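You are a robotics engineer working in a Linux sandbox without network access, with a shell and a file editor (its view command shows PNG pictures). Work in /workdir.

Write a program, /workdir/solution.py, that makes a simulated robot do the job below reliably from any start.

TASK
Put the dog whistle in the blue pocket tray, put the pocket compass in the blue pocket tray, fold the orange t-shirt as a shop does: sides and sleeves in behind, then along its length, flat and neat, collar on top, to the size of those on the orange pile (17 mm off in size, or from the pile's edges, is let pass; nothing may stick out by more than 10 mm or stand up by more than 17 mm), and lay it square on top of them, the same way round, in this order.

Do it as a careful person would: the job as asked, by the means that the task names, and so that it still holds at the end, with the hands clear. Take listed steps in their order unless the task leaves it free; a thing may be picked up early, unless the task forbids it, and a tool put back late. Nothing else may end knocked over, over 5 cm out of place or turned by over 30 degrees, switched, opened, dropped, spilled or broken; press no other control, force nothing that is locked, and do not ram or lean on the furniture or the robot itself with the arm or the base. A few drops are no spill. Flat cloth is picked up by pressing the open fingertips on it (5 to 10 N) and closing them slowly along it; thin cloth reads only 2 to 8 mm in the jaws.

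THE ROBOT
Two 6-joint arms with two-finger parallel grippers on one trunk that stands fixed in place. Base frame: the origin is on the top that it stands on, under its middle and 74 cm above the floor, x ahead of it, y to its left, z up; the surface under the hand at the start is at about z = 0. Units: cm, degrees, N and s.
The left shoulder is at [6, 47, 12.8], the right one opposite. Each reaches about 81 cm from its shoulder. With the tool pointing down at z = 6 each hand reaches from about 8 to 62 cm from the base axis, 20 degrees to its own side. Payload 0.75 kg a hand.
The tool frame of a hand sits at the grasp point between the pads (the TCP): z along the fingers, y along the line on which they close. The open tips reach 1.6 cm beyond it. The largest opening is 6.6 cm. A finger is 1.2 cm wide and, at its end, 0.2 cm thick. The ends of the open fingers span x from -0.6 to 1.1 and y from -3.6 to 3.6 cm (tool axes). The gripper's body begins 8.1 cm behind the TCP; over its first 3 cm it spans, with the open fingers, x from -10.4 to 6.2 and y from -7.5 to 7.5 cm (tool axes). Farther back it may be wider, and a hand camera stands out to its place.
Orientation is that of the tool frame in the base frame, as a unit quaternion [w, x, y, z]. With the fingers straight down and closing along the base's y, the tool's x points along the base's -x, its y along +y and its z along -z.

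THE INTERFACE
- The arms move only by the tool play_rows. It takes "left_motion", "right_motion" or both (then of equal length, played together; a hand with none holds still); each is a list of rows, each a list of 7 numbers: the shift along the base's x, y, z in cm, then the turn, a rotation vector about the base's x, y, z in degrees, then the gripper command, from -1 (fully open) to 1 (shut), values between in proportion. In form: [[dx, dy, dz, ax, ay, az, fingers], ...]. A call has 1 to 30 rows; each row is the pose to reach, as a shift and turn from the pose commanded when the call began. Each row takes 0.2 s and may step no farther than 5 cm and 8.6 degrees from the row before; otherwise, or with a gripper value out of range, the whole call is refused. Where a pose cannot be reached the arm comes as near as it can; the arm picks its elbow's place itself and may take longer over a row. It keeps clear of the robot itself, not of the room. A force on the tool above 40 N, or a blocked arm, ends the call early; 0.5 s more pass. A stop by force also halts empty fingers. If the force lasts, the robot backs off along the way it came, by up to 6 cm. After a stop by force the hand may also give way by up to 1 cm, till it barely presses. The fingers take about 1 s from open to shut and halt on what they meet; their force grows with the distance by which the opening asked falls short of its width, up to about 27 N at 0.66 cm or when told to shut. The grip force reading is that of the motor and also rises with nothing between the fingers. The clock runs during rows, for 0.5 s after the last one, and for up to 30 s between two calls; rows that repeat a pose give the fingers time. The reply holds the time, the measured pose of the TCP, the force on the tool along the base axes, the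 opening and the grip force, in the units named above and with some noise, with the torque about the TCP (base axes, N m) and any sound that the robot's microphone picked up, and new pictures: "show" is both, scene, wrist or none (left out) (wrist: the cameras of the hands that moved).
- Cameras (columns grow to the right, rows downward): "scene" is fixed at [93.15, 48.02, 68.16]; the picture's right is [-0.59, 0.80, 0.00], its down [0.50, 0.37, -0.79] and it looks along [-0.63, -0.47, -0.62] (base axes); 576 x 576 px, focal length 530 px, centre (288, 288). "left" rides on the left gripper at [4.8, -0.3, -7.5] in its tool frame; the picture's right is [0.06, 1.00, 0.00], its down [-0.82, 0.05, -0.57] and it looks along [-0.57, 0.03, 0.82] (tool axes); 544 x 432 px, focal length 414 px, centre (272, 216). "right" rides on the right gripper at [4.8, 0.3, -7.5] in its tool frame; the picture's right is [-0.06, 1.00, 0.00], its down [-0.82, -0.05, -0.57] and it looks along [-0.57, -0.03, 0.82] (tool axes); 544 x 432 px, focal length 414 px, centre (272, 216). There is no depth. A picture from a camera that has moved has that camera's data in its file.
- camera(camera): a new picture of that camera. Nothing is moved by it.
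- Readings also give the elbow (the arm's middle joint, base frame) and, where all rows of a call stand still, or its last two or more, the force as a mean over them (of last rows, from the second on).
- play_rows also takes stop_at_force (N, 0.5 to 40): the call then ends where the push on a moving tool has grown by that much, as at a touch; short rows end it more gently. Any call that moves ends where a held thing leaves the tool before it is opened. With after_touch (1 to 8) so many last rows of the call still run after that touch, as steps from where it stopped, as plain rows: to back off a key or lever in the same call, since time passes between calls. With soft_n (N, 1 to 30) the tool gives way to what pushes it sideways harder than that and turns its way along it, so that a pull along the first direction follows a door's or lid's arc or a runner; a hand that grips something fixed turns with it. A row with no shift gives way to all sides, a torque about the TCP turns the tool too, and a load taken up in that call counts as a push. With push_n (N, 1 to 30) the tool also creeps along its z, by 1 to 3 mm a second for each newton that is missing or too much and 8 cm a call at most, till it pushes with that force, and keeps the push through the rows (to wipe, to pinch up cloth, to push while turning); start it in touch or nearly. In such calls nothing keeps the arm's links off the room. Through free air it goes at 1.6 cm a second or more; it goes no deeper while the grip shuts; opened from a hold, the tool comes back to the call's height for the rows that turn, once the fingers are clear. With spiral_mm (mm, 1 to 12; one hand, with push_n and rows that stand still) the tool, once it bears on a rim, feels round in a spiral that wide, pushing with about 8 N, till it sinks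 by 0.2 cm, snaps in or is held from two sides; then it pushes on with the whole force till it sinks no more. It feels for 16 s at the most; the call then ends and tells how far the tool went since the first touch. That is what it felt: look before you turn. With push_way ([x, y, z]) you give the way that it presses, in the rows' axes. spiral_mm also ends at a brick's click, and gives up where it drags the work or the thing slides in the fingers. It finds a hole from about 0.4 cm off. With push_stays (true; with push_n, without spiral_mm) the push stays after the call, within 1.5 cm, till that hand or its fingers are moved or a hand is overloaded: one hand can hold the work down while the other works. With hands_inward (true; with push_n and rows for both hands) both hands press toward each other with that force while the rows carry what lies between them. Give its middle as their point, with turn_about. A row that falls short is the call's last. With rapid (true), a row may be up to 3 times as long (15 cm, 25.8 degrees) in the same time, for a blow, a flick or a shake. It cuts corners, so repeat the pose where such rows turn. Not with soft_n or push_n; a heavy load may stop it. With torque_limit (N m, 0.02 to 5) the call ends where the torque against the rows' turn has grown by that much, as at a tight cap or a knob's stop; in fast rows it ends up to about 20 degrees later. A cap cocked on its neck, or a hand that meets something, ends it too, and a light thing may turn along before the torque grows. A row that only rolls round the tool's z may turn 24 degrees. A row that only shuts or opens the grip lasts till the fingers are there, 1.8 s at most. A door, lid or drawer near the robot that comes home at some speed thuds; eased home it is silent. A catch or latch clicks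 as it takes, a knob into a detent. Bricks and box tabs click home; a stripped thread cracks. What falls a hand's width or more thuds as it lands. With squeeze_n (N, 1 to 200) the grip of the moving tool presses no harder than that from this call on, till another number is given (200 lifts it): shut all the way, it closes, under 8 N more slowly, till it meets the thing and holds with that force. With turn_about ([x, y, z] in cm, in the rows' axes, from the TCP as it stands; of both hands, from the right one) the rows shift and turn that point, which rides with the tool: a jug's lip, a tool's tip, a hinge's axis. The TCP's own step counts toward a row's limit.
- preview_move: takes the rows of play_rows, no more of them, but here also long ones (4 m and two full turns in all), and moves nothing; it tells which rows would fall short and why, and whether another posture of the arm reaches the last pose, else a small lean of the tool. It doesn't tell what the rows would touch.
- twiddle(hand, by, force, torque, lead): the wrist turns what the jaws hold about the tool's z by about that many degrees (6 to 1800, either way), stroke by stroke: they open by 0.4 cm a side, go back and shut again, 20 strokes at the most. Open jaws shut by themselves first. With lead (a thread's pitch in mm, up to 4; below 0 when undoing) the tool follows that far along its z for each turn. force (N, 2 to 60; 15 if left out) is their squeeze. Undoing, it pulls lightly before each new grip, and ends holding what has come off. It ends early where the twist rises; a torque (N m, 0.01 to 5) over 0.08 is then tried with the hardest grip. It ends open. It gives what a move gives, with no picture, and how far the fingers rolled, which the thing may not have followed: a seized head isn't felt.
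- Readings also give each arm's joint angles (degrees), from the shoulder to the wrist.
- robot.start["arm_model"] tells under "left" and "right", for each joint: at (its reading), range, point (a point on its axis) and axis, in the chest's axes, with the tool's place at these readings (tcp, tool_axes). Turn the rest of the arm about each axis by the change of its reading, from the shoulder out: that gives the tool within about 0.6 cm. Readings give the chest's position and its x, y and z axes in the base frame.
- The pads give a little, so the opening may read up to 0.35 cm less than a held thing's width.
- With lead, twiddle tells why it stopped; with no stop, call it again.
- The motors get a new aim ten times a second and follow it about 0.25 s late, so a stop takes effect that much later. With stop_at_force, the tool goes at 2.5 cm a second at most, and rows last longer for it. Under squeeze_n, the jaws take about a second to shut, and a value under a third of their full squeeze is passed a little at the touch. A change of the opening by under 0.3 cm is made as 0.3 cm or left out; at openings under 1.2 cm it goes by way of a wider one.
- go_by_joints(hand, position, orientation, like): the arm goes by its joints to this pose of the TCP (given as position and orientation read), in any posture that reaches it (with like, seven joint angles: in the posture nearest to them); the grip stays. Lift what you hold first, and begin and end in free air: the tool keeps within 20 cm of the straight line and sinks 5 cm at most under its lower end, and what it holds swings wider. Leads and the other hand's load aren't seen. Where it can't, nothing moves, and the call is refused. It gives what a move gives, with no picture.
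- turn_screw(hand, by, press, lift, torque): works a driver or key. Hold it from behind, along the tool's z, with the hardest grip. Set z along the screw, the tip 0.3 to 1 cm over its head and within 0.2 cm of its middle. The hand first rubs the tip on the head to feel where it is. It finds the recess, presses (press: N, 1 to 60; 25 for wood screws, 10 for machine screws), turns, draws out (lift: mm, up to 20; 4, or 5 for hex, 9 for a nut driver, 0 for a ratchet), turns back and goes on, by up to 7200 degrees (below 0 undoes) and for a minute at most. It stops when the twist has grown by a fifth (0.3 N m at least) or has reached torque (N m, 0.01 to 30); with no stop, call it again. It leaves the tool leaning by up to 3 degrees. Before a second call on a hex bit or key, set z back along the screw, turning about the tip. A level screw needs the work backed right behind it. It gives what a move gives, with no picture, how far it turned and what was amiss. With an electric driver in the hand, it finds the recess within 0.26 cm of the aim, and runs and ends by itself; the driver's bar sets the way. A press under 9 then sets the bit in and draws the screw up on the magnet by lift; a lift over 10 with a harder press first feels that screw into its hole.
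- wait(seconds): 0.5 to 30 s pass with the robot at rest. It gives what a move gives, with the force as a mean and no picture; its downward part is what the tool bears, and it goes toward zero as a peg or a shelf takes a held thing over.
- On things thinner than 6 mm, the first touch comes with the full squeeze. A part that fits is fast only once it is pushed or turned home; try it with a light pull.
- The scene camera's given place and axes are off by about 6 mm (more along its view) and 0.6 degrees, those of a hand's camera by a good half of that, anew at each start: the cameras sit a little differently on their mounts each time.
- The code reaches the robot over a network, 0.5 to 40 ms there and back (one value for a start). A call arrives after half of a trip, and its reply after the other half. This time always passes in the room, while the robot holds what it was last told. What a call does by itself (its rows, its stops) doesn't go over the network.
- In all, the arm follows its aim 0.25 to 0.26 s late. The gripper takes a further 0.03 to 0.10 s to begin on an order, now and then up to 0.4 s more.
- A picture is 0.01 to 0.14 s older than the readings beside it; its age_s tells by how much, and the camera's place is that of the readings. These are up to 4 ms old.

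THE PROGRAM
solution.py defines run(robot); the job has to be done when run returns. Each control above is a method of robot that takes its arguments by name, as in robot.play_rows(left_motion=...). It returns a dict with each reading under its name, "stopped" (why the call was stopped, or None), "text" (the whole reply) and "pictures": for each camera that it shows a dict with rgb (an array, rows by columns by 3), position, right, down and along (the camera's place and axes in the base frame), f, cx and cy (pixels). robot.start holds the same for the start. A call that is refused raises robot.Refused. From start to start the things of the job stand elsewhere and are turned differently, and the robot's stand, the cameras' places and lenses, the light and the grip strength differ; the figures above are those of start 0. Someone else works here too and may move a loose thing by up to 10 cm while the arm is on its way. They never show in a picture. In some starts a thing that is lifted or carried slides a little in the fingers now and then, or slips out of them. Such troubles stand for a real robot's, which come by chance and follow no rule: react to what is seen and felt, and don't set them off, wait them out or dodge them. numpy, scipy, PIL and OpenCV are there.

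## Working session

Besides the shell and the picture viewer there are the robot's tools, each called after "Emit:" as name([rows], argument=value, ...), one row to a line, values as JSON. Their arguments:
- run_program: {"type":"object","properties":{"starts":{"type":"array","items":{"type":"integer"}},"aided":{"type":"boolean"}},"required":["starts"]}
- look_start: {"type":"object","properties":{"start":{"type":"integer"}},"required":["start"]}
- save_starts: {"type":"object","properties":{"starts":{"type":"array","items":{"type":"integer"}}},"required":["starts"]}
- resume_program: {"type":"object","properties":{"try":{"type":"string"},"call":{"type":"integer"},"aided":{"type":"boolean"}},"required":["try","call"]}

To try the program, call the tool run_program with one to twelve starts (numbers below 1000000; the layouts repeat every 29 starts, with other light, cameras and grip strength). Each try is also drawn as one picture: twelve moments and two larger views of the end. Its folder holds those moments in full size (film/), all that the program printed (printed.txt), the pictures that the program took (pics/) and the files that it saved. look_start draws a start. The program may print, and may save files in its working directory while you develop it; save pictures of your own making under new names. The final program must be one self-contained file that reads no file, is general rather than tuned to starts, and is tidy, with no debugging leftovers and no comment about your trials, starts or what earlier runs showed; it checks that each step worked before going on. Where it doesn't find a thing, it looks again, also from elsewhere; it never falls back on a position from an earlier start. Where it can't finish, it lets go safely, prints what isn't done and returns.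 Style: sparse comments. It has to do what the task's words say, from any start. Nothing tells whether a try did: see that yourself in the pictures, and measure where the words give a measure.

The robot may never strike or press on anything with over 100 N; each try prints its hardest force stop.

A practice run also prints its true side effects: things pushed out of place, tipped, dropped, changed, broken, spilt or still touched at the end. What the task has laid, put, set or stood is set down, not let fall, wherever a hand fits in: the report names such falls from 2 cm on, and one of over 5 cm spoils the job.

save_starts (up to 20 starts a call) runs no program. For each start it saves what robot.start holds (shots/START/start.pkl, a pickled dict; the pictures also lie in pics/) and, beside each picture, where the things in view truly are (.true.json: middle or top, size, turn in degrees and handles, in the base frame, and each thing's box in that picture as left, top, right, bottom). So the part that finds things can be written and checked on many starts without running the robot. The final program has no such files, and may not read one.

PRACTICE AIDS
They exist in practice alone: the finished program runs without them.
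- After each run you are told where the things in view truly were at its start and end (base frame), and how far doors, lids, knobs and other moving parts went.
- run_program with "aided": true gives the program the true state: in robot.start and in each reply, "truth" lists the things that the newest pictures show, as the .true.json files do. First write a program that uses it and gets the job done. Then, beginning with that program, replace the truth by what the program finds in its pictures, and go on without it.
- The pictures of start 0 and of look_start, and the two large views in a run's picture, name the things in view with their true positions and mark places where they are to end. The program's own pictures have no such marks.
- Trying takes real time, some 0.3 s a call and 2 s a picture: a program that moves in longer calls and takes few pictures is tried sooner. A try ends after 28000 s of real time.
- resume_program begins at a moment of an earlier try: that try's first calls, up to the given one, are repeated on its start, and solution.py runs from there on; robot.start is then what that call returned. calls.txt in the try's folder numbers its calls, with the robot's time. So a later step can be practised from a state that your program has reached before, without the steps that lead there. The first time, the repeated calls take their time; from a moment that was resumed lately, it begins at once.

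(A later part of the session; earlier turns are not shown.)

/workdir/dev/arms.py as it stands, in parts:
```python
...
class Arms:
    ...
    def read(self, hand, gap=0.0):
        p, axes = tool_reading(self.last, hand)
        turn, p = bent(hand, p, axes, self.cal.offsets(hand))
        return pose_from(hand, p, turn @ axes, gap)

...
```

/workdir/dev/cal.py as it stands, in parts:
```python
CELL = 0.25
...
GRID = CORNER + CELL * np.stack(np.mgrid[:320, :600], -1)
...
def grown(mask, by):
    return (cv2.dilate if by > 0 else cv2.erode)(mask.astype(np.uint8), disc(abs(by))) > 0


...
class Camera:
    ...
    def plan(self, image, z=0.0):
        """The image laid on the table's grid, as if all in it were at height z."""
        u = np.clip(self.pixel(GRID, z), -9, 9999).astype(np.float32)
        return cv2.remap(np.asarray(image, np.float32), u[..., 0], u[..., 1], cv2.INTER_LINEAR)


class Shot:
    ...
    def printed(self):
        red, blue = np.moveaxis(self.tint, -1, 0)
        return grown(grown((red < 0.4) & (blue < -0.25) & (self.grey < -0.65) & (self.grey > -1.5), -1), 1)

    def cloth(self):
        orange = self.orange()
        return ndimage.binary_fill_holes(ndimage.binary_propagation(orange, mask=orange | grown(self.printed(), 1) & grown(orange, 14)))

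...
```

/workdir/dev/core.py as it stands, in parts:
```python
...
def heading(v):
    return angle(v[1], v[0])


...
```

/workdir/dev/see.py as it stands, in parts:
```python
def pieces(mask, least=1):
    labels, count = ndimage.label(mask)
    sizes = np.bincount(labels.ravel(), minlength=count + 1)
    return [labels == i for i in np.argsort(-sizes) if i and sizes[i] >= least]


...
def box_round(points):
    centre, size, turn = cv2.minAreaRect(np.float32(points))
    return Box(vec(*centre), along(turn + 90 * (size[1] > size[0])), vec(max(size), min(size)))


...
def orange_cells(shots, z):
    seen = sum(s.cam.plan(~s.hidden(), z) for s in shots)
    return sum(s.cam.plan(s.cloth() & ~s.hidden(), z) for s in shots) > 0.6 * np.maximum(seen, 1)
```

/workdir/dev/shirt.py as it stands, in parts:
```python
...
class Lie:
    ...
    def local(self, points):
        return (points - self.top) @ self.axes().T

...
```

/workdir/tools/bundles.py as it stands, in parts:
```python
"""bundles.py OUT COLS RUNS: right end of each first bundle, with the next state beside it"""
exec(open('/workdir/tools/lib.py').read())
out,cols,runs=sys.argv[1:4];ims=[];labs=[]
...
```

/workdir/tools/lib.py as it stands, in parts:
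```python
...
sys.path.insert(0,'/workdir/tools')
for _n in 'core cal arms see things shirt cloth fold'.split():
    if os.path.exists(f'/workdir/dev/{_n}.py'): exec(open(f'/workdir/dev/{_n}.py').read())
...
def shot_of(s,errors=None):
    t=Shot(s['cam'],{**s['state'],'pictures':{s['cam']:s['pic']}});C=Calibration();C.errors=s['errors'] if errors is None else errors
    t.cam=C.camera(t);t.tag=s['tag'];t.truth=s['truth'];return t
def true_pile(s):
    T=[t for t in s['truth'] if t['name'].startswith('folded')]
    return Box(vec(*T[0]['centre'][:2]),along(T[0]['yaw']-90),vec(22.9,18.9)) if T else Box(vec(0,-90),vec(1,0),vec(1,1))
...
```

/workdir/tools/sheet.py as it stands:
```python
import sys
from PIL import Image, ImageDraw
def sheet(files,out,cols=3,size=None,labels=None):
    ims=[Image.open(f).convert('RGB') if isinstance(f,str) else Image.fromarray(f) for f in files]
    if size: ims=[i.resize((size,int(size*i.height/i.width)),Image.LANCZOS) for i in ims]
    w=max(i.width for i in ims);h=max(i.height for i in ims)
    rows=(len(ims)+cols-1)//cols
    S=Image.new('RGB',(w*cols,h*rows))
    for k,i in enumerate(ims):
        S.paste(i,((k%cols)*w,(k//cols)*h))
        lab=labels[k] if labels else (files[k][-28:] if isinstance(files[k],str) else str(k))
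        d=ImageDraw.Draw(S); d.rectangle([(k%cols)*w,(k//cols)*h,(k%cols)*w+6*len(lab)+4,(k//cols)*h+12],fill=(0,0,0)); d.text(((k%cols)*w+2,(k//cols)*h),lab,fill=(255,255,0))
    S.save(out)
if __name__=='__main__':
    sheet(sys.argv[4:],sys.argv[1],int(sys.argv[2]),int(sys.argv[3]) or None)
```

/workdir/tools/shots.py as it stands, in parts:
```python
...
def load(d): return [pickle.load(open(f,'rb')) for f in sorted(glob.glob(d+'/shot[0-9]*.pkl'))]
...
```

```bash
cd /workdir; cat tools/mock.py tools/mock2.py /tmp/t16.py tools/build.sh; grep -n "def find_pile" -A16 old/dev_020/*.py | head -40
```

```text
"""Kinematic stand-in for the robot: checks row limits and reach. Pictures are the start's scene picture warped on the table plane."""
import pickle, json, numpy as np, sys, runpy, time, cv2
from scipy.spatial.transform import Rotation as Rot
class Mock:
    class Refused(Exception): pass
    def __init__(s,k,G):
        s.start=pickle.load(open(f'/workdir/shots/{k}/start.pkl','rb')); s.G=G
        s.start['truth']=json.load(open(f'/workdir/shots/{k}/pics/000_scene.true.json'))['things']
        s.st={k:v for k,v in s.start.items() if k!='pictures'}
    def camera(s,camera):
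        pic=s.start['pictures'][camera]
        if camera!='scene':
            p0,A0=s.G['tool_reading'](s.start,camera);p,A=s.G['tool_reading'](s.st,camera);R=A@A0.T
            pic={**pic,'position':p+R@(pic['position']-p0),**{k:R@pic[k] for k in('right','down','along')}}
            c=s.G['Shot'](camera,{**s.st,'pictures':{camera:pic}}).given;sc=s.G['Shot']('scene',s.start)
            u=np.clip(sc.given.pixel(c.ground(np.stack(np.mgrid[:432,:544][::-1],-1)),0),-9,9999).astype(np.float32)
            pic['rgb']=cv2.remap(sc.rgb,u[...,0],u[...,1],cv2.INTER_LINEAR)
        return {'pictures':{camera:pic},'truth':s.start['truth']}
    def wait(s,seconds): s.st={**s.st,'clock':round(s.st['clock']+seconds,1)};return s.st
    def play_rows(s,**kw):
        st=dict(s.st); st['text']='';k=3 if kw.get('rapid') else 1
        for h in('left','right'):
            m=kw.get(h+'_motion')
            if not m: continue
            assert len(m)<=30
            p0=np.array(st[h+'_position']);w,x,y,z=st[h+'_orientation'];r0=Rot.from_quat([x,y,z,w]);pp,rp=p0,r0
            for r in m:
                p=p0+r[:3];R=Rot.from_rotvec(r[3:6],degrees=True)*r0
                assert np.linalg.norm(p-pp)<=5*k and np.degrees((R*rp.inv()).magnitude())<=8.6*k,(h,r)
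                q=s.G['pose_from'](h,p,R.as_matrix(),0); sn=s.G['strain'](h,q)
                if sn>3: print('   strain',h,round(sn),p,np.round(s.G['joints'](h,q)))
                pp,rp=p,R
            x,y,z,w=rp.as_quat(); st[h+'_position']=list(pp); st[h+'_orientation']=[w,x,y,z]; st[h+'_grip_width']=round(max(.3,3.3*(1-m[-1][6])),2); n=len(m)
        st['clock']=round(st['clock']+.2*n+.5,1); s.st=st; return st
if __name__=='__main__':
    import os; os.makedirs('/tmp/m/start%s'%sys.argv[1],exist_ok=True); os.chdir('/tmp/m/start%s'%sys.argv[1])
    G=runpy.run_path('/workdir/solution.py'); G['Calibration'].fit=lambda *a:None; G['Calibration'].tip_doubt=lambda *a:0
    G['run'](Mock(int(sys.argv[1]),G))
"""Dry run of the cloth steps on made-up outlines: exec'd with G = solution globals."""
import sys, os, runpy, numpy as np, cv2
sys.path.insert(0,'/workdir/tools')
from mock import Mock
k=int(sys.argv[1]) if len(sys.argv)>1 else 0
os.makedirs(f'/tmp/m/start{k}',exist_ok=True); os.chdir(f'/tmp/m/start{k}')
G={'__name__':'sol'}; exec(open('/workdir/solution.py').read(),G); globals().update({a:b for a,b in G.items() if a!='__name__'})
G['Calibration'].fit=lambda *a:None
G['state']=lambda *a:None
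def fake(poly,ink=20):
    s=Sheet.__new__(Sheet); m=np.zeros(GRID.shape[:2],np.uint8)
    cv2.fillPoly(m,[np.int32(np.round((poly-CORNER)/CELL))[:,::-1]],1)
    s.cells=m>0; s.points,s.normals,_=resampled(poly); s.ink=ink; s.gaps=np.array([[-99,0.]]); s.cut=0; s.area=m.sum()*CELL**2
    return s
FULL=np.vstack([HALF,HALF[-2:0:-1]*(-1,1)])
def fresh(): return Arms(Spy(Mock(k,G)))
exec(open('/workdir/tools/mock2.py').read())
G['peek']=lambda *a:None
import time
pile=Box(vec(24.2,-27.4),along(-13),PILE);tray=Box(vec(51.2,-25.1),along(71),vec(15,10))
def T(name,f):
    A=fresh();A.obstacles={'pile':(pile,4.2),'tray':(tray,2.8)};A.go(parked(*HANDS));t=time.time()
    try: f(A);print(name,'ok',A.last['clock'],round(time.time()-t,1))
    except Exception as e: print(name,'FAIL',repr(e))
for y in (6,9,12):
    lie=Lie(vec(55,y),180);T(f'right{y}',lambda A:fold_side(A,fake(lie.place(FULL)),lie,-1,9.5,8.7))
    goal=Lie(vec(56.5,1),180);T('slide',lambda A:slide_cloth(A,{h:(lie.place(uv),goal.place(uv)) for h,uv in (('left',(-6.5,37)),('right',(-6.5,8)))}))
half=np.vstack([HALF,[(-8.8,43),(-8.8,2),(-5.4,0),(-3,1)]])
for y in (1,3): 
    lie=Lie(vec(56.5,y),180);T(f'left{y}',lambda A:fold_side(A,fake(lie.place(half)),lie,1,9.5,8.7))
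sh=fake(goal.place(np.array([(5.4,0),(8.8,2),(8.8,44),(-8.8,44),(-8.8,2),(-5.4,0)])));strip=strip_of(sh,vec(-1,0))
for a in (0,40): T(f'len{a}',lambda A:fold_length(A,sh,strip,a))
sh=fake(goal.place(np.array([(5.4,0),(9.3,2),(9.3,23),(-9.3,23),(-9.3,2),(-5.4,0)])));packet=strip_of(sh,vec(-1,0))
g=Box(packet.point(packet.size[0]/2+14,0),-packet.axis,PILE);print(g)
T('slide',lambda A:slide_pile(A,pile,g,[tray,packet]))
T('slideback',lambda A:slide_pile(A,g,pile,[tray]))
pile=g
for args in ((-1,70,3.0,2.8,5.2),(-1,58,3.2,2.6,5.2),(-1,30,3.8,2.4,5.2),(-1,45,3.6,2.6,5.2),(-1,0,4.2,2.2,5.4),(1,0,3.0,2.2)):
    T(str(args),lambda A:(args[0]>0 and A.obstacles.pop('pile'),lay_on_pile(A,end_grips(sh,packet,*args),packet,g,45)))
#!/bin/bash
cd /workdir; cat $(for f in "$@"; do echo dev/$f.py; done) > solution.py; python3 -c "import ast;ast.parse(open('solution.py').read())"; date
old/dev_020/shirt.py:134:def find_pile(shots, table):
old/dev_020/shirt.py-135-    """The pile's outline, its axis pointing from the collars to the fold, and its height."""
old/dev_020/shirt.py-136-    views = [s for s in shots if s.cam.p[2] > 35 and s.name != "scene"]
old/dev_020/shirt.py-137-    boxes = [(box_round(GRID[p]), p) for p in pieces(orange_cells(views, 3.0), 3000)]
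old/dev_020/shirt.py-138-    boxes = [(p.sum() * CELL ** 2 / b.size.prod(), b) for b, p in boxes if table.holds(b.centre)]
old/dev_020/shirt.py-139-    if not boxes or max(b[0] for b in boxes) < 0.8:
old/dev_020/shirt.py-140-        raise Unfinished("the pile of folded shirts is not to be seen")
old/dev_020/shirt.py-141-    return max(boxes, key=lambda b: b[0])[1]
old/dev_020/shirt.py-142-
```

```bash
cd /workdir; for k in 0 5 9 10 21 22 25 26 7 8; do echo "== $k"; grep -E '^\* (Site|area|hem lay|cuffs|shake|MISHAP|spread|slid |right edge|strip|packet)' runs/020_start$k/log.txt | sed -E 's/array//g; s/  +/ /g' | cut -c1-170; done
```

```text
== 0
* Site(pile=Box(centre=([ 24. , -27.3]), axis=([ 1. , -0.2]), size=([22. , 18.3])), front=np.float64(61.25), right=np.float64(-15.774430159682087))
* area 346 cut 0 ink 0 lie [30.8 26. ] 354 match 0.21 t 112.3
* shake [52.7 28.9]
* area 612 cut 0 ink 8 lie [13.2 12.4] 2 match 0.3 t 155.6
* shake [20.8 35.1]
* area 1284 cut 0 ink 13 lie [5.6 9.7] 2 match 0.65 t 200.6
* hem lay
* spread 1414 ink 0 lie [55.5 6.2] 178 match 0.67
* slid Lie(top=([55.6, 2.6]), turn=np.float64(184.48224422636306)) 0.76
* right edge [np.float64(-9.420300014703166), np.float64(-8.589859982510108)]
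* strip Box(centre=([33.9, 0.6]), axis=([-1., -0.]), size=([44.6, 18.1])) 733.5625
* packet Box(centre=([44.1, 0.8]), axis=([-1., -0.]), size=([22.8, 18.7])) 388.875
== 5
* Site(pile=Box(centre=([ 25. , -27.7]), axis=([ 1. , -0.3]), size=([22.2, 18.3])), front=np.float64(61.75), right=np.float64(-13.928302578630388))
* area 357 cut 0 ink 0 lie [28.8 33.5] 334 match 0.21 t 101.5
* shake [50.4 28.9]
* area 1143 cut 0 ink 16 lie [ 5.4 12. ] 0 match 0.65 t 145.2
* hem lay
* spread 1457 ink 0 lie [56. 9.5] 181 match 0.82
* slid Lie(top=([56.1, 2. ]), turn=np.float64(183.17405955018017)) 0.87
* right edge [np.float64(-8.89169283017542), np.float64(-8.25393876275468)]
* strip Box(centre=([34.2, 1.2]), axis=([-1. , -0.1]), size=([43.7, 17.6])) 719.625
* packet Box(centre=([44.3, 1.8]), axis=([-1. , -0.1]), size=([23.1, 18.8])) 396.25
== 9
* Site(pile=Box(centre=([ 23.3, -27.7]), axis=([ 0.9, -0.3]), size=([22.1, 18.3])), front=np.float64(61.75), right=np.float64(-15.499999090419674))
* area 345 cut 0 ink 0 lie [18.7 34.1] 328 match 0.21 t 120.2
* shake [40.3 28. ]
* area 1387 cut 0 ink 13 lie [ 6.5 10.5] 361 match 0.74 t 162.7
* hem lay
* spread 1426 ink 0 lie [56.1 9.3] 183 match 0.75
* slid Lie(top=([56. , 1.2]), turn=np.float64(179.8430425272058)) 0.82
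* right edge [np.float64(-8.73892250685109), np.float64(-8.807438171973898)]
* strip Box(centre=([33.8, 2. ]), axis=([-1., 0.]), size=([44.7, 18.1])) 739.75
* packet Box(centre=([44.2, 1.5]), axis=([-1., -0.]), size=([22.5, 18.5])) 384.375
== 10
* Site(pile=Box(centre=([ 24.1, -29.1]), axis=([ 1. , -0.2]), size=([22.2, 18.3])), front=np.float64(61.5), right=np.float64(-17.842181972042))
* area 349 cut 0 ink 0 lie [19.8 29.1] 343 match 0.22 t 106.2
* shake [42. 27.5]
* area 929 cut 0 ink 0 lie [40. 24.9] 224 match 0.55 t 150.6
* cuffs
* area 1056 cut 0 ink 0 lie [4.5 9.5] 1 match 0.57 t 175.8
* hem lay
* spread 1358 ink 0 lie [56.2 4.7] 178 match 0.67
* slid Lie(top=([56.3, 1.6]), turn=np.float64(182.50357240494097)) 0.8
* right edge [np.float64(-8.918370207343756), np.float64(-8.71503383412572)]
* strip Box(centre=([34.6, 0.6]), axis=([-1., 0.]), size=([44.8, 18.8])) 763.8125
* packet Box(centre=([45.6, -0.1]), axis=([-1. , -0.1]), size=([22.6, 19.9])) 407.3125
== 21
* Site(pile=Box(centre=([ 30.9, -27.2]), axis=([1., 0.]), size=([22.3, 18.3])), front=np.float64(61.25), right=np.float64(-17.54858642862763))
* area 348 cut 0 ink 0 lie [24.5 29.2] 349 match 0.21 t 145.9
* shake [46.7 31. ]
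* area 1193 cut 0 ink 6 lie [7.7 8.2] 3 match 0.59 t 193.6
* hem lay
* spread 1390 ink 0 lie [55.8 6. ] 180 match 0.69
* slid Lie(top=([56.4, 1.5]), turn=np.float64(181.9129272491135)) 0.83
* right edge [np.float64(-9.104321458218864), np.float64(-8.774224229434292)]
* strip Box(centre=([34.1, -0.1]), axis=([-1. , -0.1]), size=([44. , 18.3])) 728.5
* packet Box(centre=([44.3, 1. ]), axis=([-1. , -0.1]), size=([22.8, 18.7])) 395.1875
== 22
* Site(pile=Box(centre=([ 31., -27.]), axis=([1. , 0.2]), size=([22.3, 18.5])), front=np.float64(62.0), right=np.float64(-15.74126096786926))
* area 343 cut 0 ink 0 lie [25.3 21.9] 344 match 0.21 t 114.2
* shake [47.6 21.6]
* area 1133 cut 0 ink 14 lie [6. 9.7] 1 match 0.62 t 156.5
* hem lay
* spread 1373 ink 0 lie [56.3 6.8] 179 match 0.74
* slid Lie(top=([56.2, 2.9]), turn=np.float64(184.0097216367791)) 0.82
* right edge [np.float64(-9.264885253664888), np.float64(-8.70684846593426)]
* strip Box(centre=([33.8, 1. ]), axis=([-1. , -0.1]), size=([44.1, 17.5])) 713.3125
* packet Box(centre=([44.5, 1.2]), axis=([-1. , -0.1]), size=([23.4, 18.7])) 392.6875
== 25
* Site(pile=Box(centre=([ 30.2, -26.5]), axis=([1. , 0.2]), size=([22.4, 18.4])), front=np.float64(61.5), right=np.float64(-15.278851078681841))
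* area 343 cut 0 ink 0 lie [19.9 30.4] 338 match 0.22 t 107.6
* shake [42.2 27.8]
* area 1130 cut 0 ink 9 lie [ 5.7 10.3] 1 match 0.68 t 151.2
* hem lay
* spread 1457 ink 0 lie [56.4 6.9] 178 match 0.84
* slid Lie(top=([56.3, 2.9]), turn=np.float64(183.72907050088418)) 0.96
* right edge [np.float64(-9.412258869319983), np.float64(-8.565127285915645)]
* strip Box(centre=([34. , 0.9]), axis=([-1. , -0.1]), size=([44.2, 17.6])) 692.6875
* packet Box(centre=([44.4, 1.4]), axis=([-1. , -0.2]), size=([22.9, 18.5])) 383.6875
== 26
* Site(pile=Box(centre=([ 28.6, -23.6]), axis=([ 1. , -0.1]), size=([22.1, 18.4])), front=np.float64(61.5), right=np.float64(-13.737696039381847))
* area 345 cut 0 ink 0 lie [25.3 34.6] 352 match 0.21 t 105.4
* shake [47.2 37.6]
* area 594 cut 0 ink 3 lie [-6.9 -3.7] 22 match 0.27 t 150.3
* shake [20. 36.9]
* area 1238 cut 0 ink 17 lie [ 7.8 12. ] 1 match 0.56 t 196.7
* hem lay
* spread 1461 ink 0 lie [56.6 8.3] 178 match 0.79
* MISHAP the side is out of reach
* spread 1468 ink 3 lie [56.8 10.9] 183 match 0.77
== 7
* Site(pile=Box(centre=([ 31.8, -28.3]), axis=([ 0.9, -0.5]), size=([22.2, 18.5])), front=np.float64(61.5), right=np.float64(-14.654414707341086))
* area 358 cut 0 ink 0 lie [30.1 21.1] 16 match 0.22 t 127.5
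* shake [49.3 32. ]
* area 738 cut 0 ink 0 lie [34.4 18.9] 211 match 0.37 t 171.8
* cuffs
* area 482 cut 0 ink 0 lie [59.1 11.6] 182 match 0.22 t 196.9
* shake [12.8 27.9]
* area 458 cut 0 ink 0 lie [17.3 7.5] 26 match 0.23 t 243.7
* shake [32.5 -4.4]
== 8
* Site(pile=Box(centre=([ 31.2, -31.6]), axis=([ 1. , -0.3]), size=([22.4, 18.4])), front=np.float64(61.5), right=np.float64(-19.6650970577751))
* area 359 cut 0 ink 0 lie [30.7 26.5] 15 match 0.22 t 108.4
* shake [50. 37.3]
* area 926 cut 0 ink 0 lie [39.8 23.6] 221 match 0.47 t 159.2
* cuffs
* area 1035 cut 0 ink 0 lie [ 4. 10.4] 0 match 0.59 t 184.9
* hem lay
* spread 1438 ink 0 lie [56.8 8.1] 181 match 0.78
* slid Lie(top=([56.3, 2.6]), turn=np.float64(183.76177906690484)) 0.86
* right edge [np.float64(-9.314154623937656), np.float64(-8.587175033114082)]
* strip Box(centre=([33.8, 1. ]), axis=([-1. , -0.1]), size=([44.7, 17.8])) 716.1875
* packet Box(centre=([44. , 1.6]), axis=([-1. , -0.1]), size=([22.1, 18.6])) 377.5
```

```bash
cd /workdir; cat > /tmp/q2.py <<'EOF'
exec(open('/workdir/tools/lib.py').read().replace("shirt cloth fold","shirt"))
for d in ['runs/010_start13','runs/010_start23','runs/010_start3','runs/020_start0','runs/020_start7','runs/020_start22']+[x for x in sorted(glob.glob('runs/010_start*')) if x[-2:] not in('13','23','t3')][:6]:
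    S=load('/workdir/'+d);e=[s for s in S if s['tag']=='stow'][0]['errors']
    shots=[shot_of(s,e) for s in S if s['tag']=='cal']
    views=[s for s in shots if s.cam.p[2]>35 and s.name!='scene']
    T=[true_pile(s) for s in S if true_pile(s).size[0]>2]
    print(d,'true',T[0].centre if T else None,round(heading(T[0].axis)) if T else None)
    for vs,name in ((views,'hands'),([s for s in shots if s.cam.p[2]>35],'all')):
      for c in pieces(orange_cells(vs,3.4),1000):
        b=box_round(GRID[c]);ink=(sum(s.cam.plan(s.printed()&grown(s.cloth(),-4),4) for s in vs)>.5)&grown(c,-6)
        print('   ',name,b.centre,round(heading(b.axis)),b.size,'fill %.2f'%(c.sum()*CELL**2/b.size.prod()),'ink',round(ink.sum()*CELL**2),b.local(GRID[ink].mean(0)) if ink.any() else None)
EOF
OMP_NUM_THREADS=1 timeout 550 python /tmp/q2.py
```

```text
runs/010_start13 true [  6.3 -24. ] -5
    hands [  6.8 -24.3] 175 [22.  18.3] fill 0.90 ink 20 [-4.5 -1.5]
    hands [24.6 31.2] 116 [25.3 18.8] fill 0.65 ink 9 [ 5.8 -6.4]
    all [  6.9 -24.6] 175 [22.1 18.4] fill 0.93 ink 21 [-4.5 -1.6]
    all [24.9 31. ] 120 [25.1 19.7] fill 0.65 ink 9 [ 5.8 -6.5]
runs/010_start23 true [ 11.2 -21.4] 18
    hands [ 12.  -21.6] 17 [22.  18.6] fill 0.93 ink 21 [4.6 1.5]
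    hands [30.  36.1] 94 [25.  19.6] fill 0.64 ink 7 [-0.2  1.9]
    all [ 11.7 -21.1] 17 [21.9 19.7] fill 0.89 ink 21 [4.7 1. ]
    all [29.9 36.3] 93 [24.8 19.6] fill 0.65 ink 7 [-0.4  1.8]
runs/010_start3 true [ 31.7 -48. ] 11
    hands [ 31.9 -47.4] 9 [22.3 17.1] fill 0.80 ink 31 [-0.6  2.1]
    hands [39.5 12.3] 57 [26.1 17.9] fill 0.58 ink 0 None
    all [ 32.1 -48.1] 9 [22.4 18.5] fill 0.90 ink 37 [0.9 2.5]
    all [40.1 13.2] 59 [25.8 18.3] fill 0.65 ink 0 None
runs/020_start0 true [ 24.2 -27.4] -13
    hands [ 24.  -27.4] 167 [21.8 18.3] fill 0.93 ink 23 [-4.  -0.4]
    hands [41.3 34.5] 97 [25.  19.7] fill 0.64 ink 2 [-3.3 -4.2]
    all [ 24.1 -27.2] 169 [21.9 18.6] fill 0.92 ink 24 [-4.1  0. ]
    all [42.7 35.2] 88 [25.3 19.2] fill 0.66 ink 2 [-3.3 -3.4]
runs/020_start7 true [ 31.5 -28.2] -30
    hands [ 31.7 -28.3] 149 [21.9 18.3] fill 0.93 ink 20 [-4.7 -1.5]
    hands [36.1 33.2] 117 [25.2 18.6] fill 0.66 ink 0 None
    all [ 32.2 -27.8] 149 [22.  19.7] fill 0.89 ink 22 [-4.9 -0.7]
    all [37.8 34.4] 104 [25.8 19.5] fill 0.65 ink 0 None
runs/020_start22 true [ 30.1 -26.9] 13
    hands [ 30.9 -26.8] 13 [22.2 18.2] fill 0.92 ink 23 [4.6 1.1]
    hands [40. 27.] 38 [26.5 18.7] fill 0.63 ink 0 [-2.6 -6.5]
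    all [ 31.3 -26.7] 13 [21.8 18.3] fill 0.92 ink 24 [4.4 1.1]
    all [37.9 29. ] 88 [24.5 19.2] fill 0.65 ink 0 [-8.6 -4.4]
runs/010_start0 true [ 24.2 -27.4] -13
    hands [ 24.  -27.4] 167 [21.9 18.2] fill 0.93 ink 27 [-3.5  0.2]
    hands [41.3 34.5] 97 [25.  19.7] fill 0.63 ink 3 [-3.9 -4. ]
    all [ 24.3 -27.3] 169 [21.7 18.6] fill 0.93 ink 28 [-3.4  0.5]
    all [42.9 35.4] 85 [25.3 19.4] fill 0.65 ink 3 [-4.  -3.3]
runs/010_start19 true [ 29.5 -28. ] 30
    hands [ 29.9 -27.7] 30 [22.2 18.1] fill 0.92 ink 18 [4.9 1.2]
    hands [31.3 34. ] 109 [25.1 18.9] fill 0.64 ink 0 None
    all [ 30.3 -27.4] 31 [22.3 18.1] fill 0.91 ink 23 [4.7 1. ]
    all [32.5 34.6] 101 [25.6 19.2] fill 0.65 ink 0 None
runs/010_start7 true [ 31.5 -28.2] -30
    hands [ 31.6 -28.3] 149 [21.9 18.4] fill 0.93 ink 20 [-4.8 -1.5]
    hands [36.8 34.1] 109 [25.1 18.6] fill 0.67 ink 0 None
    all [ 32.  -27.8] 149 [22.  19.6] fill 0.89 ink 22 [-4.9 -0.9]
    all [37.7 34.3] 104 [25.6 19.3] fill 0.66 ink 0 None
```

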